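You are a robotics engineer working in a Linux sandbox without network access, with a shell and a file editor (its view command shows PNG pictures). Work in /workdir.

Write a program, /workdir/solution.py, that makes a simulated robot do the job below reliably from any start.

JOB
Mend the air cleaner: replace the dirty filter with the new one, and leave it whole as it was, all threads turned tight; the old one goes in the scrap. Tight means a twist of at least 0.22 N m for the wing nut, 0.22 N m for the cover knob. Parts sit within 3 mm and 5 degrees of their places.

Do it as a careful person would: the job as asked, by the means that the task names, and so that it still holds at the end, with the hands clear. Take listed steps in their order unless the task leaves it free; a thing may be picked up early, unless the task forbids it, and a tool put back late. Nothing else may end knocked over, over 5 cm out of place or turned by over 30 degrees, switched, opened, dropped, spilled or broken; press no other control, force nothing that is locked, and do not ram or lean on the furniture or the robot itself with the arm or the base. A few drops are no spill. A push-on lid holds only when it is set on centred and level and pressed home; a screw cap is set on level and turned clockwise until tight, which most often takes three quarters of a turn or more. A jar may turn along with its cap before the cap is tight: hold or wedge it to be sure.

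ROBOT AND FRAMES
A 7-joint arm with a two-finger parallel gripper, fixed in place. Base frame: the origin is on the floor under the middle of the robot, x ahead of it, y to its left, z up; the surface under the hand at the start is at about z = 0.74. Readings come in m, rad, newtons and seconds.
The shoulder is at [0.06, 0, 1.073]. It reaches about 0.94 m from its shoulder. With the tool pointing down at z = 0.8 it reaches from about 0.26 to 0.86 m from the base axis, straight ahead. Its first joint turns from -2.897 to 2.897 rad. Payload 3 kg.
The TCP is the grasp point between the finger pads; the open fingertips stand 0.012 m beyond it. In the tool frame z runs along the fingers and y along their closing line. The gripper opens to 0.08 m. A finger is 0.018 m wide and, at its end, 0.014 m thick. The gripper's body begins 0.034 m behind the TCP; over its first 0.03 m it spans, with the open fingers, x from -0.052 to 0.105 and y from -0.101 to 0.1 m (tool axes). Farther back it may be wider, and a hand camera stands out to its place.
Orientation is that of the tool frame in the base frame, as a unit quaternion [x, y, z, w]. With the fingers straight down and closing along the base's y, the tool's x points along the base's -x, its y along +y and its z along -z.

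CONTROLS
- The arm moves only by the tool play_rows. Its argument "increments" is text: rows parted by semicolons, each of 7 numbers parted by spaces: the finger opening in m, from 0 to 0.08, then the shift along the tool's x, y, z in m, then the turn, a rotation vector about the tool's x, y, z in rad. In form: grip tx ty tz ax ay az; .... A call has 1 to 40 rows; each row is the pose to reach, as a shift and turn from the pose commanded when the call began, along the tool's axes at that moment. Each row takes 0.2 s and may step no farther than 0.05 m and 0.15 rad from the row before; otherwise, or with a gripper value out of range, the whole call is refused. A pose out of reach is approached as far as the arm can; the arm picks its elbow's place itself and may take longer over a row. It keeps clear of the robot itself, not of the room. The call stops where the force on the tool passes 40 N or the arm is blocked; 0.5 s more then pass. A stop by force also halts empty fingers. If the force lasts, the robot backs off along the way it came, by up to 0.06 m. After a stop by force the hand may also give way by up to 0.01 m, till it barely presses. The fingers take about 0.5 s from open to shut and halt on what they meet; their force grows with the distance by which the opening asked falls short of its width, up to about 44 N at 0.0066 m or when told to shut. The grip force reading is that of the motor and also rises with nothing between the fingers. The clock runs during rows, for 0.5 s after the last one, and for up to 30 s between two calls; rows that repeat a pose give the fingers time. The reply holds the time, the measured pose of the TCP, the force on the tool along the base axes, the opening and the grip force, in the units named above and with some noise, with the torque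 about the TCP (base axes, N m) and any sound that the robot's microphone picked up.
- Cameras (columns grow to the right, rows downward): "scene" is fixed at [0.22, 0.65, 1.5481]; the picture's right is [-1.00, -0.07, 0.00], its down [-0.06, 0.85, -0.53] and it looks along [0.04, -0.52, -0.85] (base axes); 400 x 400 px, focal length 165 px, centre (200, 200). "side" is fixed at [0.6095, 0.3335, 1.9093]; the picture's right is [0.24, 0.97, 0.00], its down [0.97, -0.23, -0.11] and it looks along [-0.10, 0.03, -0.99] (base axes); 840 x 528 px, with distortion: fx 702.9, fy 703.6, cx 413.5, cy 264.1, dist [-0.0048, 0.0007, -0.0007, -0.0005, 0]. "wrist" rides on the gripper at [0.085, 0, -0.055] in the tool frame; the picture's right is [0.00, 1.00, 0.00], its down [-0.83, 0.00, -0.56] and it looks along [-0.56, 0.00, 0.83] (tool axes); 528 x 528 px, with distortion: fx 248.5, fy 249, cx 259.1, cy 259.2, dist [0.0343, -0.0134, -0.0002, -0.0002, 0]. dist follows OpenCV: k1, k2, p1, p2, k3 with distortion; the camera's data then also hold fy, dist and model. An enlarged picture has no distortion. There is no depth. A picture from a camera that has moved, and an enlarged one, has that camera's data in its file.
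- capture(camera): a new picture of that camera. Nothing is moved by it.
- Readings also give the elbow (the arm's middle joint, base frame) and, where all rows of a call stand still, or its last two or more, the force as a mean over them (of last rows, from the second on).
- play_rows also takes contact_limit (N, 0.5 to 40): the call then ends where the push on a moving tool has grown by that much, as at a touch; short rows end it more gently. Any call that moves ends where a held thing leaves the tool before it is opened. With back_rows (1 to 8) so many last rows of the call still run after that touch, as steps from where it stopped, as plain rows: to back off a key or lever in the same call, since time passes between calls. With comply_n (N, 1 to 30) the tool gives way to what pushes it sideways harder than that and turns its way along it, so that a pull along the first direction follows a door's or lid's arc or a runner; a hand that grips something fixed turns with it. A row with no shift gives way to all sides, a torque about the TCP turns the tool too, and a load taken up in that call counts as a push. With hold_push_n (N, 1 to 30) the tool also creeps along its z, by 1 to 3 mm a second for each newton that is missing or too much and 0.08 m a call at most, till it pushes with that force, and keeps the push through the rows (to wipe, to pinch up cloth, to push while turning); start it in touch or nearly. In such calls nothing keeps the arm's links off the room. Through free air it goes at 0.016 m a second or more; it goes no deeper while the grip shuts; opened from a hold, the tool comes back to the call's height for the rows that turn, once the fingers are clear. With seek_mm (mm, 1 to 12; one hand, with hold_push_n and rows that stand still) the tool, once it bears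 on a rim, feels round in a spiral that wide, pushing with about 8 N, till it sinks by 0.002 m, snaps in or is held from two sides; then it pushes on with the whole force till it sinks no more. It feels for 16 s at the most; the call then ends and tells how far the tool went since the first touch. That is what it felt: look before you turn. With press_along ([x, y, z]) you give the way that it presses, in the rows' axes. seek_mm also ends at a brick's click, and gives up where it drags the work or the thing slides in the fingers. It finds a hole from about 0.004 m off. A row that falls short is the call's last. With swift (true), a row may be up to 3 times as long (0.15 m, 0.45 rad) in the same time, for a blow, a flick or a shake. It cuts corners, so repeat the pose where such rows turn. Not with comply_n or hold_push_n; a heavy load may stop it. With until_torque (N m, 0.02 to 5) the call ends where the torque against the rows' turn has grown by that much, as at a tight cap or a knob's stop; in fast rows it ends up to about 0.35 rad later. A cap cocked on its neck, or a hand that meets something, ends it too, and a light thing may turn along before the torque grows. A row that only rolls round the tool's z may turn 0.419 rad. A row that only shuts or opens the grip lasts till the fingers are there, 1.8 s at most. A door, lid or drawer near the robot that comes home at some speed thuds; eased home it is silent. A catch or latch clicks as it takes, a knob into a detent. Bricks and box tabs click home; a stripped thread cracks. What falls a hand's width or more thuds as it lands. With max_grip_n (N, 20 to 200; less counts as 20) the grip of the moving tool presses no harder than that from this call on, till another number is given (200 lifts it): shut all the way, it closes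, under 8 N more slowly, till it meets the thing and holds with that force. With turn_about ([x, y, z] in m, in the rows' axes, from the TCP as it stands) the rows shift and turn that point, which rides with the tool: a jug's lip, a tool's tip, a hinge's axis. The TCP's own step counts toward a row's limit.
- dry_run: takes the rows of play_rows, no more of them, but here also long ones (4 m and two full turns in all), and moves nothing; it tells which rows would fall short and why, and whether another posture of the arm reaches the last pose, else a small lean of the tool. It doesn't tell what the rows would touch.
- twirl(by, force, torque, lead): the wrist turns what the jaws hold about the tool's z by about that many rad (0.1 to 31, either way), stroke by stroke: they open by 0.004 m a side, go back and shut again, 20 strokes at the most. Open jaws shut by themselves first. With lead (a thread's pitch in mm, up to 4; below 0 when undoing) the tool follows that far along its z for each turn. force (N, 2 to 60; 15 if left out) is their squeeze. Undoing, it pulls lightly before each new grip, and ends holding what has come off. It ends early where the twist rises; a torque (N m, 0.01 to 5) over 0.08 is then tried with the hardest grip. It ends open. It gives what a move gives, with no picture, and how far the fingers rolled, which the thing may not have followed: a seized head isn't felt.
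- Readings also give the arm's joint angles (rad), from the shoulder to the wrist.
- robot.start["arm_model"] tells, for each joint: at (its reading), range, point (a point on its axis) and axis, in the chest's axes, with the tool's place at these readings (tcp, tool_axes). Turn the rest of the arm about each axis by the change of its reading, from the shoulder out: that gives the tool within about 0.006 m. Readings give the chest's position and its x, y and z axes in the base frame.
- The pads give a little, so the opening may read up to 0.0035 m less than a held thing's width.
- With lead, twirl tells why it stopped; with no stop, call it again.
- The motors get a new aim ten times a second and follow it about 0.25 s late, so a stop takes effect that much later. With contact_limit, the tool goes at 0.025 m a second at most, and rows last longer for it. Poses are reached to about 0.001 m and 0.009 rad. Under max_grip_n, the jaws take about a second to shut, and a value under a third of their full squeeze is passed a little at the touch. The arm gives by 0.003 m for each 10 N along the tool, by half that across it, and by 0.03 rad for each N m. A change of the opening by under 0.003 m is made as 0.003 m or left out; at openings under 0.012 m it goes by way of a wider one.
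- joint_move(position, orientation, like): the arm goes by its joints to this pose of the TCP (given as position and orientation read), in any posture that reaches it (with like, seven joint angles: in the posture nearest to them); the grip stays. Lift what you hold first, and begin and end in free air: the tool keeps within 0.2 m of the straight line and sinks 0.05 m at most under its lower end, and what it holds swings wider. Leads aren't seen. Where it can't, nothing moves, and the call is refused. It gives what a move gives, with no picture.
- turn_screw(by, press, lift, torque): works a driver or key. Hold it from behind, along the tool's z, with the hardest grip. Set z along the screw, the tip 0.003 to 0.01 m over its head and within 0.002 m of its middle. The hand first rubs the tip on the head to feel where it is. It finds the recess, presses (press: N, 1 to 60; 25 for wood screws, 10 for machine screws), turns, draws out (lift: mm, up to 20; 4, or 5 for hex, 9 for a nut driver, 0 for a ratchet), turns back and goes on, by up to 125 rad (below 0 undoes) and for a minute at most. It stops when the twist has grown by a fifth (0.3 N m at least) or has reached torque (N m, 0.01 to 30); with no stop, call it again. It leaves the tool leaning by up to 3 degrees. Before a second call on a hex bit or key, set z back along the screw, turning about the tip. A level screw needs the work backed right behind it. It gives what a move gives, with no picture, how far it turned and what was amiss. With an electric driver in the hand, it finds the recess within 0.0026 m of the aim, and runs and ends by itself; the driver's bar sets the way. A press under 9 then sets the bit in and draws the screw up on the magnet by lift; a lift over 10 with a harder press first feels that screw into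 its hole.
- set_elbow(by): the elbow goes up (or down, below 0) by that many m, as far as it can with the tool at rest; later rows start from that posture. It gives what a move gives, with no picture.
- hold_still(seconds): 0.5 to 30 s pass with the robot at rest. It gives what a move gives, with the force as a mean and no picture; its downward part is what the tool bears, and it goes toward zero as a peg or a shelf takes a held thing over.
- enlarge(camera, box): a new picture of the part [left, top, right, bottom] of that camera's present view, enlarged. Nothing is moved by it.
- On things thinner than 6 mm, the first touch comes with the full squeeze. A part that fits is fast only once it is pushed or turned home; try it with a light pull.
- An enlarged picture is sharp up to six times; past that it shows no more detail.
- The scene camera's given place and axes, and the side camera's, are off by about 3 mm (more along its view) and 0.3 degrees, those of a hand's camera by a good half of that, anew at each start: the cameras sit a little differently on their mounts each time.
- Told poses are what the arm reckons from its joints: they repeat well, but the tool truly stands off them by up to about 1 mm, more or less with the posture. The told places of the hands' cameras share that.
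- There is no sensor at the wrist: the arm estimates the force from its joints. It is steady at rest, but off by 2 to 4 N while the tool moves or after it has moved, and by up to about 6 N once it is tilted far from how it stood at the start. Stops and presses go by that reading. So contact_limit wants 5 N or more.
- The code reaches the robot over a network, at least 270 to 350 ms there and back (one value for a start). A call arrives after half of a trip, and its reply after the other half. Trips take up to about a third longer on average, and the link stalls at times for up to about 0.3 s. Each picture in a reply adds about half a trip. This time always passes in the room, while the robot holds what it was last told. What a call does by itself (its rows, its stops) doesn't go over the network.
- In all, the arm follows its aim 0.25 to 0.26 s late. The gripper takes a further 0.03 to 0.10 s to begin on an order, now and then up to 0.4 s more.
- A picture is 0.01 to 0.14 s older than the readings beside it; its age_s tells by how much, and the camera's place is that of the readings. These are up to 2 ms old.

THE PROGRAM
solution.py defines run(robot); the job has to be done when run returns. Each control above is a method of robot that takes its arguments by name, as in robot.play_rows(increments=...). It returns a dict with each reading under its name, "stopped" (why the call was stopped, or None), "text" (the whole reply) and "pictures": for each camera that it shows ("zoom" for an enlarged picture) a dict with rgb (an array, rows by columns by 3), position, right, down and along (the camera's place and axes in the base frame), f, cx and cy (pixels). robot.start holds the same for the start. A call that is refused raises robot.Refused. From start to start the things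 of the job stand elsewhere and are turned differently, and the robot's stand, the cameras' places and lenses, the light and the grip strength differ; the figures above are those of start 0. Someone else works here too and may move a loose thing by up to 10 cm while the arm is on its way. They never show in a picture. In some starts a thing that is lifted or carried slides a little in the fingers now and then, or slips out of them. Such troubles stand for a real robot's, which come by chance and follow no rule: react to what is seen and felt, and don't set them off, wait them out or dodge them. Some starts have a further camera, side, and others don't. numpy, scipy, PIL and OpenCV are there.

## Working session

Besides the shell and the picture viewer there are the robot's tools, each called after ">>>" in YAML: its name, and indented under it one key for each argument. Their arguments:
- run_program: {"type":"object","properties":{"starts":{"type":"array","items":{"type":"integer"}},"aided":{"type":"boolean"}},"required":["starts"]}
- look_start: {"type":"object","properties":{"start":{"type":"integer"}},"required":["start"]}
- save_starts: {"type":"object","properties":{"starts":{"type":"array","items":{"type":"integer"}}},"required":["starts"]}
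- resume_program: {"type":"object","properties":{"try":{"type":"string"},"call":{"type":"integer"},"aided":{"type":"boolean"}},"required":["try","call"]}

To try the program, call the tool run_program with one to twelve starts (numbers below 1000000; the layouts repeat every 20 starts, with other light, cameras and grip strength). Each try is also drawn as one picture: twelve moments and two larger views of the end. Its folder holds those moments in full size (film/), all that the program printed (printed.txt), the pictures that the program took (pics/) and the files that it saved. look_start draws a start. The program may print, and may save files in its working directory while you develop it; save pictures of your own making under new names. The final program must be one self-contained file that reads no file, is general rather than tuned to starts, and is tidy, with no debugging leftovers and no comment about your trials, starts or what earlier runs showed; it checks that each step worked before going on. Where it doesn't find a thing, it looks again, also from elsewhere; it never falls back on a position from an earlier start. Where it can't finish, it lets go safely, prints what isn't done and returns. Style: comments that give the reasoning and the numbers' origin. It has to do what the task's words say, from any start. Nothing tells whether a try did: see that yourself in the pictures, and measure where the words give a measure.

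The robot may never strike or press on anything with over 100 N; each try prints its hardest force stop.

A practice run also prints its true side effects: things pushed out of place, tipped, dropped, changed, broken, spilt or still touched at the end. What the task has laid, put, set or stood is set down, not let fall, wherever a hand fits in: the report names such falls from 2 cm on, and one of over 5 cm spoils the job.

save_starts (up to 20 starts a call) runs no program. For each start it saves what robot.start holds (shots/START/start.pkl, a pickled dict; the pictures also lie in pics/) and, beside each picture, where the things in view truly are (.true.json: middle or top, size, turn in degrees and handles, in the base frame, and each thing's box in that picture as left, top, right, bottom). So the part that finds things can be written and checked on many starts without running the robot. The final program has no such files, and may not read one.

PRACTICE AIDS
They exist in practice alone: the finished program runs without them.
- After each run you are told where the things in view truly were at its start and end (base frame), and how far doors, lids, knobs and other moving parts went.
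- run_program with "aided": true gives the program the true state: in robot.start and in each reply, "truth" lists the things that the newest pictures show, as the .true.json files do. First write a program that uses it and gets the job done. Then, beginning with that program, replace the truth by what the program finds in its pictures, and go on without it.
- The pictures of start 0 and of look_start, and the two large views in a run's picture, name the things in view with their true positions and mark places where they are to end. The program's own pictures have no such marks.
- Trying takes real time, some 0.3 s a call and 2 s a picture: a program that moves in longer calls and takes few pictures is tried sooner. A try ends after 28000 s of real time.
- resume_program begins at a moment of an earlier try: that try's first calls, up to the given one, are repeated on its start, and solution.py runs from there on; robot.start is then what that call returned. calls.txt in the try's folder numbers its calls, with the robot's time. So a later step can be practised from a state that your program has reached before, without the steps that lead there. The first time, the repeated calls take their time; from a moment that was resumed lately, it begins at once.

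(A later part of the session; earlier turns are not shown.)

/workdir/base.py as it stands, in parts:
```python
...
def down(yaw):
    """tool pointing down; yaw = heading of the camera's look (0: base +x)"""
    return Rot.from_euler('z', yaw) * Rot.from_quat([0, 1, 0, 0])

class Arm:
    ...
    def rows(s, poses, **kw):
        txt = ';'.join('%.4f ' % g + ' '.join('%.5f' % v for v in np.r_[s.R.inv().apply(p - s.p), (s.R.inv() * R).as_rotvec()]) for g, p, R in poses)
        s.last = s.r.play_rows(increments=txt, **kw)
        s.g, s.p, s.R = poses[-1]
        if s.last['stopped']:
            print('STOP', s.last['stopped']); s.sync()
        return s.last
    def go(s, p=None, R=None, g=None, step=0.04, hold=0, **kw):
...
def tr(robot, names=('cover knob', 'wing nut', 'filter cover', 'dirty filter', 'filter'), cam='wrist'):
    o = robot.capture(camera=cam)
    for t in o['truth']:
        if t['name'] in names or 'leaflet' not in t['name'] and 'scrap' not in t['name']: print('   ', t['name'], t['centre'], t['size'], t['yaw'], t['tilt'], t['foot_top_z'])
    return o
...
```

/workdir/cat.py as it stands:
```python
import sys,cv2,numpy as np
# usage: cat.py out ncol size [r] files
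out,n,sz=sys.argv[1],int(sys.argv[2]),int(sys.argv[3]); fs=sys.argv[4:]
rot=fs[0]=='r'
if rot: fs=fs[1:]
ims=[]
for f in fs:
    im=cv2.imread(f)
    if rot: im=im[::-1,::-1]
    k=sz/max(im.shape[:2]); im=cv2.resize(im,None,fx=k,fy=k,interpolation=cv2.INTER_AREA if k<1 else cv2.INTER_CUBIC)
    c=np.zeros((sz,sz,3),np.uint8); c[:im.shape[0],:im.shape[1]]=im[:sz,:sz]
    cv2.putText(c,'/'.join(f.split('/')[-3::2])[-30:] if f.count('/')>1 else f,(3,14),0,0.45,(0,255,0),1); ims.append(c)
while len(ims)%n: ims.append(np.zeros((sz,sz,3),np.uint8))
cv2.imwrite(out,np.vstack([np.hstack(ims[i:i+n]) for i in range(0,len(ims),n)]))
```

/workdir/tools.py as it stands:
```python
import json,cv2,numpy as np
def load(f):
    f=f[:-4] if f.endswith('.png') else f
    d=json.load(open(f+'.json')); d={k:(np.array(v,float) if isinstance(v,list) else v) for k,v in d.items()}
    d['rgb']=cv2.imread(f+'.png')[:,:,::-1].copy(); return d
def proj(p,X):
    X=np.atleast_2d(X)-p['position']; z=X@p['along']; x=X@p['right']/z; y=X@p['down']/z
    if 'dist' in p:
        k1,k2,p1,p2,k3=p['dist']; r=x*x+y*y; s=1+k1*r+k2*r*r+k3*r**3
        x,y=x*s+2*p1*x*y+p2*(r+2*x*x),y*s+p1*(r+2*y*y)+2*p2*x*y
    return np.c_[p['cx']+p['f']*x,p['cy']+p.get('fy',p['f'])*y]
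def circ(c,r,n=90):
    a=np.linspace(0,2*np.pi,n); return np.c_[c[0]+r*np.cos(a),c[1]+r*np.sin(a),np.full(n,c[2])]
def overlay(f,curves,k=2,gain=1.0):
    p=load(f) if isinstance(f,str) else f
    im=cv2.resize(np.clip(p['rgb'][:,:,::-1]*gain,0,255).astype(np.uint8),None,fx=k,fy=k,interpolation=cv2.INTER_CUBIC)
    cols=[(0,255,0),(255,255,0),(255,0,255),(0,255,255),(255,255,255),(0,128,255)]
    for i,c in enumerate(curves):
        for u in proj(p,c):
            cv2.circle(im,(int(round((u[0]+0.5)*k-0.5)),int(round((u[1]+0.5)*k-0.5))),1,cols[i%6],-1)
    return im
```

```bash
cd /workdir; grep -v "    filter \[" runs/004_start0/printed.txt | cut -c1-330 | head -40; P=runs/004_start0/pics; ls $P/*.png; python3 cat.py v.png 4 480 r $(ls $P/*.png | tail -16)
```

```text
dict_keys(['stopped', 'text', 'time_s', 'position', 'orientation', 'force', 'ft_torque', 'opening', 'grip_force', 'joint angles', 'elbow', 'chest position', 'chest axes', 'fingers rolled', 'strokes', 'truth', 'pictures', 'arm_model'])
== up time_s: 231.3 | position: [0.5739, 0.2006, 0.9322] | orientation: [0.821, 0.571, 0.006, -0.002] | force: [0.3, -0.9, -1.1] | ft_torque: [0.0, 0.03, -0.17] | opening: 0.0347 | grip_force: 42.3 | joint angles: [-0.822, 0.569, 1.244, 2.166, -0.703, 0.895, -3.51] | joints allow a turn about the tool's z of: [5.934, -0.349]
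    filter cover [0.575, 0.2, 0.817] [0.086, 0.084, 0.066] -90.0 0 [0.784, 0.85]
    cover knob [0.574, 0.2, 0.924] [0.036, 0.036, 0.025] 162.0 2 [0.911, 0.937]
== turn time_s: 236.7 | position: [0.5744, 0.1997, 0.9407] | orientation: [0.71, -0.704, 0.003, -0.001] | force: [0.3, -0.3, -1.3] | ft_torque: [0.08, 0.02, -0.2] | opening: 0.0347 | grip_force: 43.1 | joint angles: [-0.4, 0.258, 0.782, 2.19, -0.264, 0.778, -1.025] | joints allow a turn about the tool's z of: [3.142, -3.142]
== turn time_s: 240.1 | position: [0.5742, 0.1997, 0.9404] | orientation: [-0.003, 1.0, -0.001, 0.001] | force: [0.9, 1.1, 0.0] | ft_torque: [-0.11, 0.16, -0.34] | opening: 0.0347 | grip_force: 42.8 | joint angles: [-0.171, 0.216, 0.548, 2.194, -0.166, 0.768, 0.482] | joints allow a turn about the tool's z of: [1.571, -4.712]
    filter cover [0.575, 0.2, 0.817] [0.086, 0.084, 0.066] -90.0 0 [0.784, 0.85]
    cover knob [0.575, 0.199, 0.932] [0.036, 0.036, 0.025] -87.0 1 [0.919, 0.945]
== low time_s: 245.2 | position: [0.4503, 0.2998, 0.7751] | orientation: [-0.004, 1.0, -0.001, 0.001] | force: [0.3, -1.2, -0.1] | ft_torque: [-0.04, 0.03, -0.11] | opening: 0.0347 | grip_force: 42.7 | joint angles: [0.15, 0.499, 0.422, 2.363, -0.578, 0.372, 1.065] | joints allow a turn about the tool's z of: [2.269, -5.061]
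STOP stopped in row 10: the force on the tool changed by as much as was asked; the commanded pose now lies on the row's line, as far along as the tool got
== touch time_s: 248.1 | position: [0.4499, 0.2995, 0.7608] | orientation: [-0.004, 1.0, -0.001, 0.001] | force: [0.2, -0.8, 0.7] | ft_torque: [-0.14, -0.08, -0.07] | opening: 0.0347 | grip_force: 42.9 | joint angles: [0.18, 0.534, 0.386, 2.351, -0.607, 0.347, 1.087] | joints allow a turn about the tool's z of: [2.269, -5.061] |
    filter cover [0.575, 0.2, 0.817] [0.086, 0.084, 0.066] -90.0 0 [0.784, 0.85]
    cover knob [0.451, 0.299, 0.753] [0.036, 0.036, 0.025] -87.0 1 [0.74, 0.766]
    dirty filter [0.575, 0.2, 0.8] [0.056, 0.056, 0.032] -90.0 0 [0.784, 0.816]
== open time_s: 250.6 | position: [0.4499, 0.2995, 0.7608] | orientation: [-0.004, 1.0, -0.001, 0.001] | force: [0.3, -0.6, 0.0] | mean force: [0.36, -0.62, 0.06] | ft_torque: [-0.13, -0.08, -0.1] | opening: 0.0596 | grip_force: 0.0 | joint angles: [0.18, 0.534, 0.386, 2.349, -0.607, 0.347, 1.087] | joints allow a turn about the
    filter cover [0.575, 0.2, 0.817] [0.086, 0.084, 0.066] -90.0 0 [0.784, 0.85]
    cover knob [0.45, 0.299, 0.752] [0.036, 0.036, 0.025] -87.0 0 [0.74, 0.765]
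    dirty filter [0.575, 0.2, 0.8] [0.056, 0.056, 0.032] -90.0 0 [0.784, 0.816]
    filter cover [0.575, 0.2, 0.817] [0.086, 0.084, 0.066] -90.0 0 [0.784, 0.85]
    cover knob [0.45, 0.299, 0.752] [0.036, 0.036, 0.025] -87.0 0 [0.74, 0.765]
    dirty filter [0.575, 0.2, 0.8] [0.056, 0.056, 0.032] -90.0 0 [0.784, 0.816]
== at cover time_s: 258.8 | position: [0.5744, 0.1997, 0.8423] | orientation: [0.001, 1.0, -0.001, 0.001] | force: [0.4, 0.1, -0.4] | ft_torque: [0.02, 0.09, -0.3] | opening: 0.0796 | grip_force: 0.0 | joint angles: [-0.138, 0.438, 0.49, 2.203, -0.377, 0.581, 0.634] | joints allow a turn about the tool's z of: [2.443, -4.712]
== grip time_s: 261.5 | position: [0.5744, 0.1996, 0.8427] | orientation: [0.001, 1.0, -0.001, 0.001] | force: [0.8, -0.3, -0.6] | mean force: [0.66, -0.21, -0.51] | ft_torque: [0.08, 0.13, -0.3] | opening: 0.0525 | grip_force: 23.2 | joint angles: [-0.138, 0.436, 0.49, 2.203, -0.375, 0.579, 0.632] | joints allow a turn about th
    filter cover [0.575, 0.199, 0.817] [0.086, 0.084, 0.066] -90.0 0 [0.784, 0.85]
    cover knob [0.45, 0.299, 0.752] [0.036, 0.036, 0.025] -87.0 0 [0.74, 0.765]
    dirty filter [0.575, 0.2, 0.8] [0.056, 0.056, 0.032] -90.0 0 [0.784, 0.816]
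== lift time_s: 265.0 | position: [0.574, 0.1995, 0.9392] | orientation: [0.0, 1.0, -0.001, 0.001] | force: [0.3, -0.8, -2.0] | ft_torque: [0.0, 0.07, -0.14] | opening: 0.0525 | grip_force: 23.3 | joint angles: [-0.209, 0.223, 0.586, 2.196, -0.182, 0.768, 0.497] | joints allow a turn about the tool's z of: [1.571, -4.712]
    filter cover [0.575, 0.199, 0.914] [0.086, 0.084, 0.066] -90.0 0 [0.88, 0.947]
    cover knob [0.45, 0.299, 0.752] [0.036, 0.036, 0.025] -87.0 0 [0.74, 0.765]
    dirty filter [0.575, 0.2, 0.8] [0.056, 0.056, 0.032] -90.0 0 [0.784, 0.816]
STOP stopped in row 9: the force on the tool changed by as much as was asked; the commanded pose now lies on the row's line, as far along as the tool got
== touch time_s: 272.1 | position: [0.4702, 0.4007, 0.7987] | orientation: [-0.003, 1.0, 0.001, 0.0] | force: [0.8, -1.8, -0.3] | ft_torque: [0.04, 0.04, -0.22] | opening: 0.0525 | grip_force: 22.9 | joint angles: [0.257, 0.604, 0.492, 2.094, -0.525, 0.564, 1.124] | joints allow a turn about the tool's z of: [1.92, -5.061] | sto
    filter cover [0.471, 0.4, 0.773] [0.086, 0.084, 0.066] -90.0 0 [0.74, 0.806]
    cover knob [0.45, 0.299, 0.752] [0.036, 0.036, 0.025] -87.0 0 [0.74, 0.765]
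    dirty filter [0.575, 0.2, 0.8] [0.056, 0.056, 0.032] -90.0 0 [0.784, 0.816]
== open time_s: 274.6 | position: [0.4702, 0.3996, 0.7987] | orientation: [-0.003, 1.0, 0.001, 0.0] | force: [0.3, -1.5, -0.6] | mean force: [0.39, -1.54, -0.53] | ft_torque: [0.04, 0.07, -0.23] | opening: 0.0796 | grip_force: 0.0 | joint angles: [0.255, 0.602, 0.492, 2.098, -0.525, 0.562, 1.122] | joints allow a turn about the 
    filter cover [0.471, 0.4, 0.773] [0.086, 0.084, 0.066] -90.0 0 [0.74, 0.806]
    wing nut [0.575, 0.2, 0.825] [0.04, 0.016, 0.018] -90.0 0 [0.816, 0.834]
    cover knob [0.45, 0.299, 0.752] [0.036, 0.036, 0.025] -87.0 0 [0.74, 0.765]
    dirty filter [0.575, 0.2, 0.8] [0.056, 0.056, 0.032] -90.0 0 [0.784, 0.816]
runs/004_start0/pics/026_wrist.png
runs/004_start0/pics/029_wrist.png
runs/004_start0/pics/030_zoom.png
runs/004_start0/pics/035_wrist.png
runs/004_start0/pics/038_wrist.png
runs/004_start0/pics/041_wrist.png
runs/004_start0/pics/043_zoom.png
runs/004_start0/pics/046_wrist.png
runs/004_start0/pics/048_wrist.png
runs/004_start0/pics/053_wrist.png
runs/004_start0/pics/056_wrist.png
runs/004_start0/pics/059_wrist.png
runs/004_start0/pics/060_zoom.png
runs/004_start0/pics/063_wrist.png
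runs/004_start0/pics/064_zoom.png
```

View /workdir/v.png

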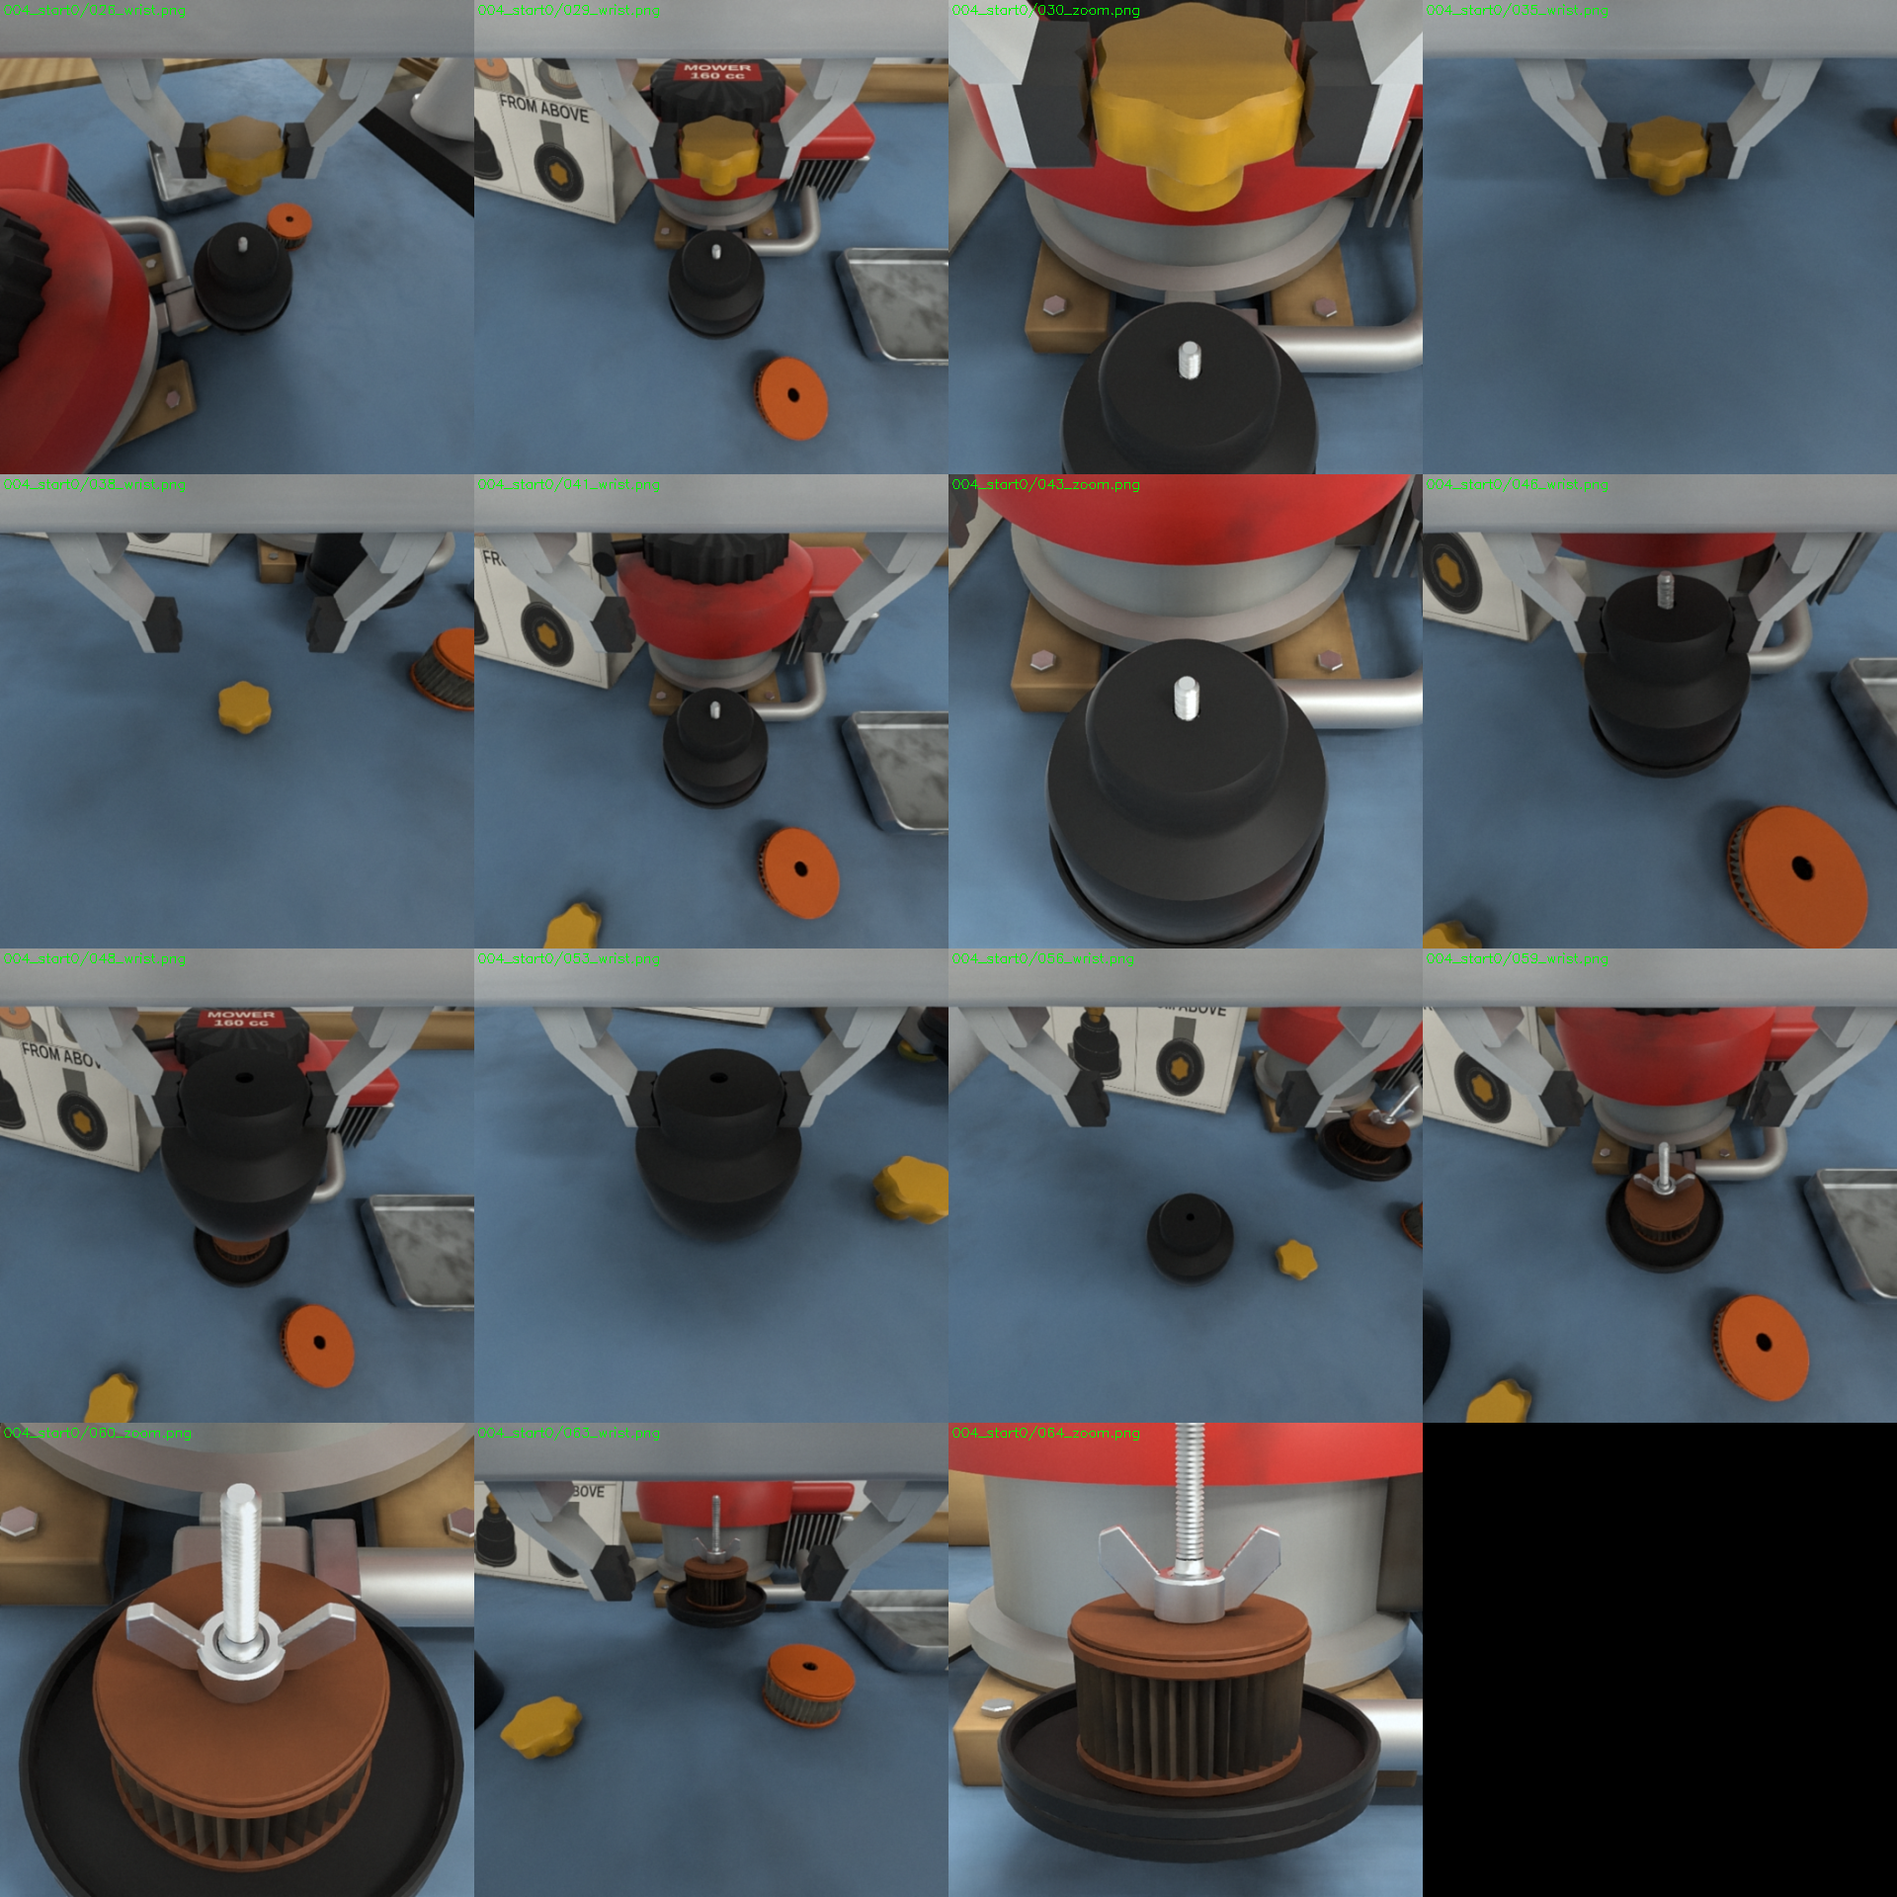

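```bash
cd /workdir; P=runs/004_start0/pics; python3 -c "
from tools import *
P='$P/'
cs=[circ([0.575,0.2,0.86],0.003,20),circ([0.575,0.2,0.816],0.028),circ([0.575,0.2,0.816],0.008,30),circ([0.575,0.2,0.824],0.008,30),np.array([[0.575,0.2+y,z] for y in (-0.02,0.02) for z in (0.834,0.83,0.826)]),circ([0.575,0.2,0.79],0.046)]
ims=[overlay(P+f,cs)[::-1,::-1] for f in ('060_zoom','064_zoom')]
cv2.imwrite('v.png',np.hstack(ims))
"
```

```text
(no output)
```

View /workdir/v.png

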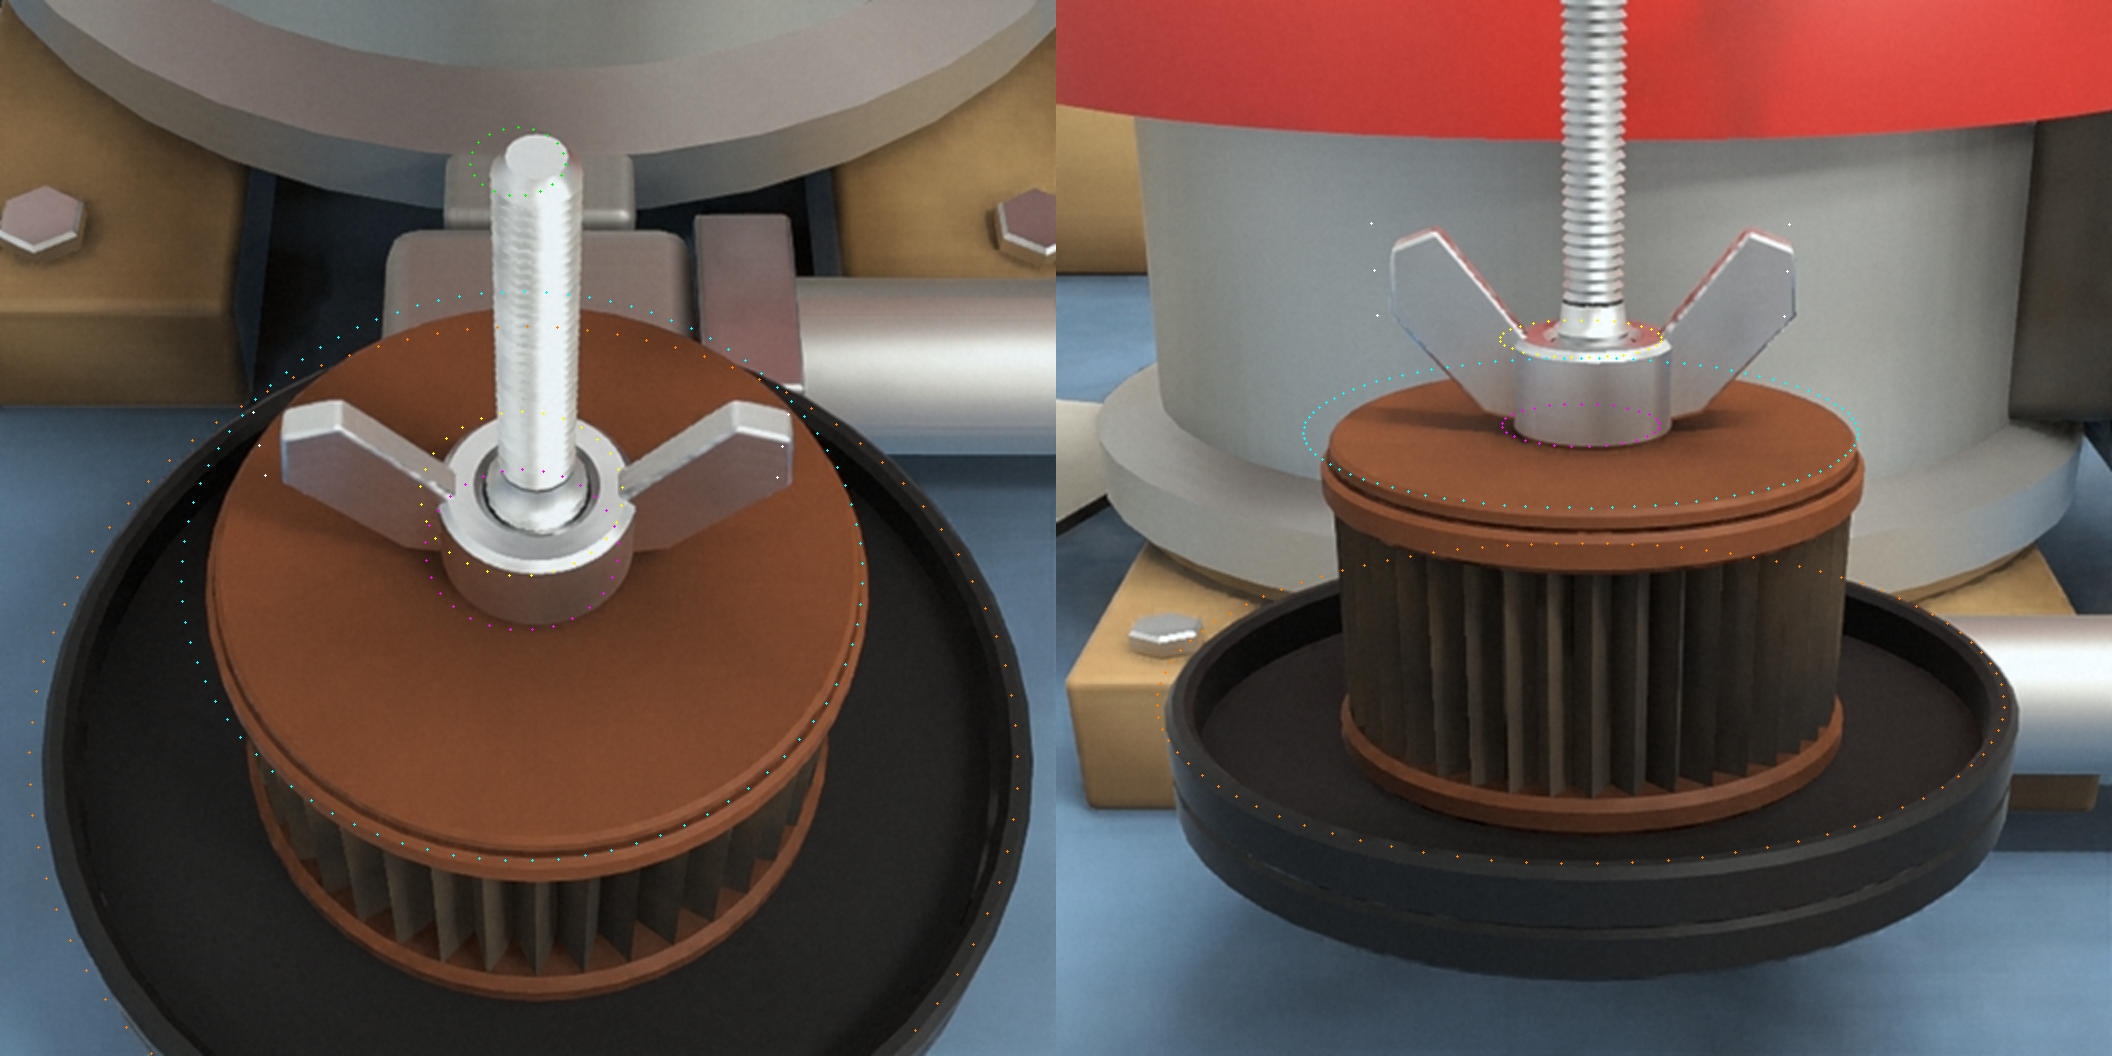

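```bash
cd /workdir; tail -5 runs/004_start0/calls.txt; cat base.py > solution.py; cat >> solution.py <<'E'
def run(robot):
    a = Arm(robot)
    c = np.array([0.575, 0.2, 0.0])
    a.go([0.47, 0.2, 0.93], down(0))
    a.go(c + [0, 0, 0.93])
    for yaw in (0, 45, 60, 75, 90, 110, 135, 180, -60, -90):
        if yaw == -60: a.go(c + [0, 0, 0.93]); a.go(R=down(1.5)); a.go(R=down(0))
        a.go(c + [0, 0, 0.88], down(np.radians(yaw)))
        a.go(c + [0, 0, 0.86])
        o = a.go(c + [0, 0, 0.83], step=0.002, contact_limit=5); print(yaw, o['position'], o['force'], o['stopped'] is not None, o['joint angles'])
        a.go(c + [0, 0, 0.88])
E
```

```text
49 281.0 s enlarge
50 282.9 s play_rows
51 284.4 s play_rows
52 284.9 s capture
53 285.5 s enlarge
```

>>> resume_program:
  try: "004_start0"
  call: 51
  aided: true

```text
start 0: the program ran to its end; ended at 373 s after 45 calls; force stops 0; side effects: none; picture: runs/005_start0/film.png
truly, at the start (base frame, m): filter middle [0.489, 0.136, 0.756], turned -50.0 degrees; filter cover middle [0.575, 0.2, 0.817], turned -90.0 degrees; cover knob middle [0.575, 0.2, 0.862], turned -90.0 degrees; scrap top [0.575, -0.025, 0.744], turned -90.0 degrees
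truly, at the end (base frame, m): filter middle [0.489, 0.136, 0.756], turned -50.0 degrees; filter cover middle [0.471, 0.4, 0.773], turned -90.0 degrees; wing nut middle [0.575, 0.2, 0.825], turned -90.0 degrees; cover knob middle [0.45, 0.299, 0.752], turned -87.0 degrees; dirty filter middle [0.575, 0.2, 0.8], turned -90.0 degrees; scrap top [0.575, -0.025, 0.744], turned -90.0 degrees; scrap tray middle [0.575, -0.025, 0.755], turned -90.0 degrees; air cleaner leaflet middle [0.843, 0.517, 0.873], turned -107.0 degrees
0 [0.5751, 0.1998, 0.8289] [0.9, -0.5, 0.0] False [-0.056, 0.456, 0.405, 2.197, -0.333, 0.548, 0.604]
45 [0.5753, 0.1989, 0.8292] [1.7, -1.2, -0.1] False [-0.18, 0.483, 0.524, 2.19, -0.445, 0.572, -0.106]
STOP stopped in row 14: the force on the tool changed by as much as was asked; the commanded pose now lies on the row's line, as far along as the tool got
60 [0.5751, 0.2, 0.8387] [-1.1, -0.2, 1.6] True [-0.215, 0.469, 0.564, 2.192, -0.459, 0.592, -0.356]
STOP stopped in row 11: the force on the tool changed by as much as was asked; the commanded pose now lies on the row's line, as far along as the tool got
75 [0.5755, 0.199, 0.8436] [-0.1, -1.3, 1.9] True [-0.258, 0.468, 0.606, 2.197, -0.471, 0.597, -0.618]
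STOP stopped in row 10: the force on the tool changed by as much as was asked; the commanded pose now lies on the row's line, as far along as the tool got
90 [0.575, 0.2005, 0.8457] [-0.3, -0.4, 0.5] True [-0.293, 0.478, 0.646, 2.189, -0.49, 0.623, -0.866]
STOP stopped in row 11: the force on the tool changed by as much as was asked; the commanded pose now lies on the row's line, as far along as the tool got
110 [0.5751, 0.2004, 0.8435] [0.3, -1.5, 0.4] True [-0.333, 0.499, 0.686, 2.185, -0.543, 0.632, -1.175]
135 [0.5749, 0.1999, 0.8304] [1.5, -0.3, -0.5] False [-0.375, 0.555, 0.721, 2.173, -0.625, 0.634, -1.562]
STOP stopped in row 16: the force on the tool changed by as much as was asked; the commanded pose now lies on the row's line, as far along as the tool got
180 [0.5742, 0.2002, 0.8319] [0.1, 0.6, 0.2] True [-0.499, 0.623, 0.848, 2.162, -0.757, 0.686, -2.264]
STOP stopped in row 13: the force on the tool changed by as much as was asked; the commanded pose now lies on the row's line, as far along as the tool got
-60 [0.5759, 0.1996, 0.8399] [-1.1, -0.5, 2.4] True [0.016, 0.417, 0.339, 2.203, -0.251, 0.559, 1.587]
STOP stopped in row 10: the force on the tool changed by as much as was asked; the commanded pose now lies on the row's line, as far along as the tool got
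-90 [0.5746, 0.1999, 0.8451] [0.6, -0.4, -0.3] True [0.243, 0.38, 0.122, 2.215, -0.091, 0.552, 2.004]
```

```bash
cd /workdir; cat >> base.py <<'E'
def lean_pose(c, zgrip, yaw, lean, depth=0.006):
    R = down(yaw) * Rot.from_euler('x', lean)
    return np.array([c[0], c[1], zgrip]) - R.apply([0, 0, depth]), R
def arc(c, z0, z1, y0, y1, lean, g, step=0.14):
    n = int(max(1, np.ceil(abs(y1 - y0) / step)))
    return [(g, *lean_pose(c, z0 + (z1 - z0) * k / n, y0 + (y1 - y0) * k / n, lean)) for k in range(1, n + 1)]
def brief(tag, o):
    print(tag, 't', o['time_s'], 'p', o['position'], 'F', o['force'], 'T', o['ft_torque'], 'g', o['opening'], o['grip_force'], o['stopped'] or '', o.get('sound', ''))
E
cat base.py > solution.py; cat >> solution.py <<'E'
def run(robot):
    a = Arm(robot)
    c = np.array([0.575, 0.2, 0.0])
    a.go([0.47, 0.2, 0.93], down(0))
    a.go(c + [0, 0, 0.90], g=0.054)
    L = np.radians(8)
    print('y axis', lean_pose(c, 0.83, np.pi / 2, L)[1].apply([0, -1, 0]))
    z = 0.83; y0 = 0.0; y1 = np.radians(150)
    o = a.go(*lean_pose(c, z + 0.02, y0, L)); o = a.go(*lean_pose(c, z, y0, L), step=0.005, contact_limit=6); brief('down', o)
    for i in range(15):
        o = a.go(g=0.0, max_grip_n=25, hold=1); brief('grip', o)
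        if i == 0:
            robot.enlarge(camera='wrist', box=[160, 290, 360, 490])
            for k in range(6):
                o = a.rows(arc(c, z, z, y0, y0 + 0.08, L, 0.0)); y0 += 0.08; brief('  bit', o); tr(robot, cam='wrist')
        z1 = z + 0.00125 * (y1 - y0) / 2 / np.pi
        o = a.rows(arc(c, z, z1, y0, y1, L, 0.0)); brief('turn', o)
        if o['stopped']: break
        z = z1; y0 = np.radians(-30)
        o = a.go(g=0.054, hold=1)
        o = a.rows(arc(c, z, z, y1, y0, L, 0.054)); brief('back', o); tr(robot)
        if o['stopped']: break
E
```

```text
(no output)
```

>>> resume_program:
  try: "004_start0"
  call: 51
  aided: true

```text
start 0: the program ran to its end; ended at 530 s after 92 calls; force stops 0; side effects: none; picture: runs/006_start0/film.png
truly, at the start (base frame, m): filter middle [0.489, 0.136, 0.756], turned -50.0 degrees; filter cover middle [0.575, 0.2, 0.817], turned -90.0 degrees; cover knob middle [0.575, 0.2, 0.862], turned -90.0 degrees; scrap top [0.575, -0.025, 0.744], turned -90.0 degrees
truly, at the end (base frame, m): filter middle [0.489, 0.136, 0.756], turned -50.0 degrees; filter cover middle [0.471, 0.4, 0.773], turned -90.0 degrees; wing nut middle [0.575, 0.2, 0.833], turned 55.0 degrees; cover knob middle [0.45, 0.299, 0.752], turned -87.0 degrees; dirty filter middle [0.575, 0.2, 0.8], turned -90.0 degrees; scrap top [0.575, -0.025, 0.744], turned -90.0 degrees; scrap tray middle [0.575, -0.025, 0.755], turned -90.0 degrees; air cleaner leaflet middle [0.843, 0.517, 0.873], turned -107.0 degrees
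.9, 0.3, -0.1] T [-0.05, 0.26, -0.25] g 0.0538 0.0  
    filter [0.489, 0.136, 0.756] [0.056, 0.056, 0.032] -50.0 0 [0.74, 0.772]
    filter cover [0.471, 0.4, 0.773] [0.086, 0.084, 0.066] -90.0 0 [0.74, 0.806]
    wing nut [0.575, 0.2, 0.833] [0.04, 0.016, 0.018] -124.0 0 [0.823, 0.842]
    cover knob [0.45, 0.299, 0.752] [0.036, 0.036, 0.025] -87.0 0 [0.74, 0.765]
    dirty filter [0.575, 0.2, 0.8] [0.056, 0.056, 0.032] -90.0 0 [0.784, 0.816]
grip t 486.9 p [0.5757, 0.2006, 0.8431] F [4.3, 2.6, -0.4] T [-0.09, 0.18, -0.2] g 0.0389 25.2  
turn t 492.4 p [0.5739, 0.1997, 0.843] F [-0.8, 3.4, -0.5] T [-0.2, 0.29, -0.15] g 0.0389 25.1  
back t 499.4 p [0.5752, 0.2002, 0.8439] F [1.0, -0.4, 0.6] T [-0.07, 0.05, -0.19] g 0.0538 0.0  
    filter [0.489, 0.136, 0.756] [0.056, 0.056, 0.032] -50.0 0 [0.74, 0.772]
    filter cover [0.471, 0.4, 0.773] [0.086, 0.084, 0.066] -90.0 0 [0.74, 0.806]
    wing nut [0.575, 0.2, 0.833] [0.04, 0.016, 0.018] 56.0 0 [0.823, 0.842]
    cover knob [0.45, 0.299, 0.752] [0.036, 0.036, 0.025] -87.0 0 [0.74, 0.765]
    dirty filter [0.575, 0.2, 0.8] [0.056, 0.056, 0.032] -90.0 0 [0.784, 0.816]
grip t 501.9 p [0.5757, 0.2006, 0.844] F [1.2, 1.7, 2.5] T [-0.03, 0.11, -0.21] g 0.0386 25.6  
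turn t 507.4 p [0.5737, 0.1996, 0.8441] F [-1.0, 1.7, 0.5] T [0.04, 0.26, -0.03] g 0.0386 24.9  
back t 514.2 p [0.5754, 0.1997, 0.8446] F [2.0, -1.2, 0.5] T [0.08, 0.2, -0.31] g 0.0536 0.0  
    filter [0.489, 0.136, 0.756] [0.056, 0.056, 0.032] -50.0 0 [0.74, 0.772]
    filter cover [0.471, 0.4, 0.773] [0.086, 0.084, 0.066] -90.0 0 [0.74, 0.806]
    wing nut [0.575, 0.2, 0.833] [0.04, 0.016, 0.018] -125.0 0 [0.823, 0.842]
    cover knob [0.45, 0.299, 0.752] [0.036, 0.036, 0.025] -87.0 0 [0.74, 0.765]
    dirty filter [0.575, 0.2, 0.8] [0.056, 0.056, 0.032] -90.0 0 [0.784, 0.816]
grip t 516.6 p [0.5758, 0.2005, 0.8448] F [3.1, 1.8, 0.9] T [0.02, 0.05, -0.39] g 0.0384 25.5  
turn t 522.2 p [0.5737, 0.1994, 0.8446] F [-1.5, 0.5, 0.4] T [0.11, 0.25, -0.1] g 0.0384 25.7  
back t 529.5 p [0.5747, 0.2003, 0.8448] F [1.9, -0.4, 0.7] T [0.06, 0.17, -0.26] g 0.0546 0.0  
    filter [0.489, 0.136, 0.756] [0.056, 0.056, 0.032] -50.0 0 [0.74, 0.772]
    filter cover [0.471, 0.4, 0.773] [0.086, 0.084, 0.066] -90.0 0 [0.74, 0.806]
    wing nut [0.575, 0.2, 0.833] [0.04, 0.016, 0.018] 55.0 0 [0.823, 0.842]
    cover knob [0.45, 0.299, 0.752] [0.036, 0.036, 0.025] -87.0 0 [0.74, 0.765]
    dirty filter [0.575, 0.2, 0.8] [0.056, 0.056, 0.032] -90.0 0 [0.784, 0.816]
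```

```bash
cd /workdir; grep -v "    filter\|cover knob\|dirty" runs/006_start0/printed.txt | cut -c1-250
```

```text
y axis [ 9.90268069e-01 -1.66099773e-16  1.39173101e-01]
down t 290.9 p [0.5758, 0.2004, 0.8349] F [0.1, -0.3, -0.6] T [0.06, -0.11, -0.13] g 0.0536 0.0  
grip t 292.9 p [0.5754, 0.2013, 0.8347] F [0.7, 2.6, -1.0] T [0.04, -0.05, -0.15] g 0.0389 26.1  
  bit t 294.6 p [0.5754, 0.2013, 0.8347] F [1.6, 3.1, 0.1] T [0.03, -0.07, -0.41] g 0.0389 26.1  
    wing nut [0.575, 0.2, 0.825] [0.04, 0.016, 0.018] -86.0 0 [0.816, 0.834]
  bit t 296.3 p [0.5753, 0.2014, 0.8347] F [0.9, 2.5, 0.7] T [0.05, -0.06, -0.32] g 0.0389 25.9  
    wing nut [0.575, 0.2, 0.825] [0.04, 0.016, 0.018] -82.0 0 [0.816, 0.834]
  bit t 298.1 p [0.5752, 0.2014, 0.8347] F [-0.4, 3.0, 0.1] T [-0.01, -0.18, -0.09] g 0.0389 26.1  
    wing nut [0.575, 0.2, 0.825] [0.04, 0.016, 0.018] -78.0 0 [0.816, 0.835]
  bit t 299.8 p [0.5751, 0.2015, 0.8347] F [0.3, 2.2, -0.1] T [-0.02, -0.05, -0.21] g 0.0389 25.6  
    wing nut [0.575, 0.2, 0.825] [0.04, 0.016, 0.018] -73.0 0 [0.816, 0.835]
  bit t 301.4 p [0.5751, 0.2015, 0.8347] F [4.8, 4.0, 0.3] T [0.01, 0.02, -0.11] g 0.0389 25.6  
    wing nut [0.575, 0.2, 0.825] [0.04, 0.016, 0.018] -68.0 0 [0.816, 0.835]
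  bit t 303.2 p [0.575, 0.2015, 0.8347] F [4.4, 3.6, 0.7] T [0.07, -0.13, -0.04] g 0.0389 26.1  
    wing nut [0.575, 0.2, 0.825] [0.04, 0.016, 0.018] -64.0 0 [0.816, 0.835]
turn t 307.9 p [0.5736, 0.2001, 0.8352] F [-1.9, 4.7, -0.4] T [-0.01, 0.12, 0.02] g 0.0389 25.6  
back t 315.4 p [0.5753, 0.1999, 0.8357] F [0.9, -0.7, -1.6] T [-0.15, 0.1, -0.09] g 0.0538 0.2  
    wing nut [0.575, 0.2, 0.826] [0.04, 0.016, 0.018] 59.0 0 [0.816, 0.835]
grip t 318.3 p [0.5758, 0.2005, 0.8357] F [1.3, 1.6, -0.7] T [-0.19, 0.14, -0.16] g 0.0389 26.2  
turn t 323.8 p [0.5734, 0.2001, 0.8362] F [-1.8, 1.2, 0.3] T [-0.06, 0.17, -0.19] g 0.0389 26.1  
back t 330.9 p [0.5758, 0.1999, 0.8365] F [0.8, -0.8, -0.4] T [0.02, 0.17, -0.17] g 0.0538 0.3  
    wing nut [0.575, 0.2, 0.826] [0.04, 0.016, 0.018] -122.0 0 [0.817, 0.836]
grip t 333.6 p [0.5759, 0.2005, 0.8363] F [3.9, -0.2, -0.9] T [0.03, 0.18, -0.2] g 0.0389 25.7  
turn t 339.2 p [0.573, 0.2002, 0.8369] F [-2.2, 3.7, -0.2] T [0.18, 0.09, -0.24] g 0.0389 25.8  
back t 346.6 p [0.5757, 0.2001, 0.8368] F [1.3, 0.4, 0.4] T [-0.09, 0.14, -0.15] g 0.0538 0.1  
    wing nut [0.575, 0.2, 0.827] [0.04, 0.016, 0.018] 58.0 0 [0.818, 0.836]
grip t 349.1 p [0.5761, 0.2007, 0.8368] F [4.2, 0.7, 0.2] T [-0.03, 0.14, -0.11] g 0.0389 25.9  
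turn t 354.6 p [0.5733, 0.2003, 0.8374] F [-2.6, 3.4, 0.2] T [-0.03, -0.09, -0.25] g 0.0389 25.8  
back t 362.2 p [0.5754, 0.2001, 0.8377] F [0.7, 0.0, 0.1] T [-0.05, 0.11, -0.13] g 0.0538 0.1  
    wing nut [0.575, 0.2, 0.828] [0.04, 0.016, 0.018] -122.0 0 [0.818, 0.837]
grip t 364.7 p [0.5757, 0.2007, 0.8377] F [4.3, 2.7, 0.2] T [0.01, 0.19, -0.19] g 0.0389 25.3  
turn t 370.2 p [0.5735, 0.1999, 0.8381] F [-1.3, 2.1, -0.4] T [-0.08, 0.16, -0.16] g 0.0389 25.6  
back t 377.0 p [0.5756, 0.2004, 0.8384] F [0.4, -0.3, -0.5] T [-0.03, 0.08, -0.2] g 0.0538 0.0  
    wing nut [0.575, 0.2, 0.828] [0.04, 0.016, 0.018] 57.0 0 [0.819, 0.837]
grip t 379.5 p [0.5756, 0.2009, 0.838] F [1.5, 3.1, -0.5] T [-0.16, 0.14, -0.27] g 0.0389 26.0  
turn t 385.0 p [0.5736, 0.1999, 0.8386] F [-1.5, 2.3, 0.3] T [-0.1, 0.12, -0.1] g 0.0389 26.0  
back t 392.1 p [0.5748, 0.2, 0.8389] F [0.6, 0.2, -0.2] T [-0.03, 0.08, -0.22] g 0.0538 0.1  
    wing nut [0.575, 0.2, 0.829] [0.04, 0.016, 0.018] -123.0 0 [0.82, 0.838]
grip t 394.5 p [0.5757, 0.2008, 0.8388] F [4.7, 3.0, 0.4] T [-0.07, 0.24, -0.21] g 0.0389 25.8  
turn t 400.0 p [0.5736, 0.2001, 0.8396] F [-2.3, 2.7, -0.9] T [-0.08, 0.13, -0.03] g 0.0389 26.1  
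back t 407.0 p [0.5748, 0.2, 0.8392] F [0.3, 0.5, -0.9] T [-0.11, -0.02, -0.18] g 0.0538 0.0  
    wing nut [0.575, 0.2, 0.829] [0.04, 0.016, 0.018] 57.0 0 [0.82, 0.839]
grip t 409.7 p [0.5755, 0.2008, 0.8397] F [0.4, 3.1, -0.7] T [-0.13, -0.09, -0.23] g 0.0389 25.8  
turn t 415.3 p [0.5735, 0.1997, 0.84] F [-2.1, 1.6, 1.1] T [0.04, 0.0, -0.27] g 0.0389 26.1  
back t 422.5 p [0.5755, 0.1994, 0.8395] F [0.9, 0.0, 0.2] T [-0.15, 0.05, -0.17] g 0.0538 0.0  
    wing nut [0.575, 0.2, 0.83] [0.04, 0.016, 0.018] -123.0 0 [0.821, 0.839]
grip t 424.9 p [0.5762, 0.2007, 0.8398] F [4.4, 0.1, 0.4] T [-0.08, 0.07, -0.21] g 0.0389 26.0  
turn t 430.4 p [0.5736, 0.2001, 0.8404] F [-0.6, 3.3, -0.9] T [0.02, 0.15, 0.01] g 0.0389 25.8  
back t 437.9 p [0.575, 0.2, 0.8409] F [1.4, 0.5, 0.9] T [-0.21, 0.16, -0.22] g 0.0538 0.1  
    wing nut [0.575, 0.2, 0.831] [0.04, 0.016, 0.018] 57.0 0 [0.821, 0.84]
grip t 440.6 p [0.5755, 0.2009, 0.8411] F [2.2, 3.7, 0.6] T [-0.24, 0.22, -0.22] g 0.0389 25.9  
turn t 446.2 p [0.5735, 0.1997, 0.8412] F [-2.0, 1.9, 1.3] T [0.1, 0.25, -0.1] g 0.0389 25.6  
back t 453.4 p [0.5751, 0.1998, 0.8414] F [1.2, 0.7, -0.4] T [-0.13, 0.19, -0.13] g 0.0538 0.1  
    wing nut [0.575, 0.2, 0.831] [0.04, 0.016, 0.018] -123.0 0 [0.822, 0.841]
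grip t 456.0 p [0.5758, 0.2007, 0.8414] F [5.1, 4.4, -1.1] T [-0.23, 0.23, -0.22] g 0.0389 26.4  
turn t 461.5 p [0.5736, 0.2, 0.8422] F [-1.0, 4.7, -0.7] T [-0.09, 0.17, -0.2] g 0.0389 25.7  
back t 468.9 p [0.5757, 0.1996, 0.8418] F [2.0, -0.4, -0.1] T [-0.02, 0.16, -0.11] g 0.0538 0.1  
    wing nut [0.575, 0.2, 0.832] [0.04, 0.016, 0.018] 56.0 0 [0.823, 0.841]
grip t 471.4 p [0.576, 0.2005, 0.8422] F [4.4, 3.2, 0.5] T [-0.2, 0.07, -0.14] g 0.0389 25.9  
turn t 477.0 p [0.5732, 0.2003, 0.8427] F [-1.5, 2.9, -0.9] T [-0.13, 0.06, -0.1] g 0.0389 25.8  
back t 484.4 p [0.5752, 0.1997, 0.843] F [1.9, 0.3, -0.1] T [-0.05, 0.26, -0.25] g 0.0538 0.0  
    wing nut [0.575, 0.2, 0.833] [0.04, 0.016, 0.018] -124.0 0 [0.823, 0.842]
grip t 486.9 p [0.5757, 0.2006, 0.8431] F [4.3, 2.6, -0.4] T [-0.09, 0.18, -0.2] g 0.0389 25.2  
turn t 492.4 p [0.5739, 0.1997, 0.843] F [-0.8, 3.4, -0.5] T [-0.2, 0.29, -0.15] g 0.0389 25.1  
back t 499.4 p [0.5752, 0.2002, 0.8439] F [1.0, -0.4, 0.6] T [-0.07, 0.05, -0.19] g 0.0538 0.0  
    wing nut [0.575, 0.2, 0.833] [0.04, 0.016, 0.018] 56.0 0 [0.823, 0.842]
grip t 501.9 p [0.5757, 0.2006, 0.844] F [1.2, 1.7, 2.5] T [-0.03, 0.11, -0.21] g 0.0386 25.6  
turn t 507.4 p [0.5737, 0.1996, 0.8441] F [-1.0, 1.7, 0.5] T [0.04, 0.26, -0.03] g 0.0386 24.9  
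back t 514.2 p [0.5754, 0.1997, 0.8446] F [2.0, -1.2, 0.5] T [0.08, 0.2, -0.31] g 0.0536 0.0  
    wing nut [0.575, 0.2, 0.833] [0.04, 0.016, 0.018] -125.0 0 [0.823, 0.842]
grip t 516.6 p [0.5758, 0.2005, 0.8448] F [3.1, 1.8, 0.9] T [0.02, 0.05, -0.39] g 0.0384 25.5  
turn t 522.2 p [0.5737, 0.1994, 0.8446] F [-1.5, 0.5, 0.4] T [0.11, 0.25, -0.1] g 0.0384 25.7  
back t 529.5 p [0.5747, 0.2003, 0.8448] F [1.9, -0.4, 0.7] T [0.06, 0.17, -0.26] g 0.0546 0.0  
    wing nut [0.575, 0.2, 0.833] [0.04, 0.016, 0.018] 55.0 0 [0.823, 0.842]
```

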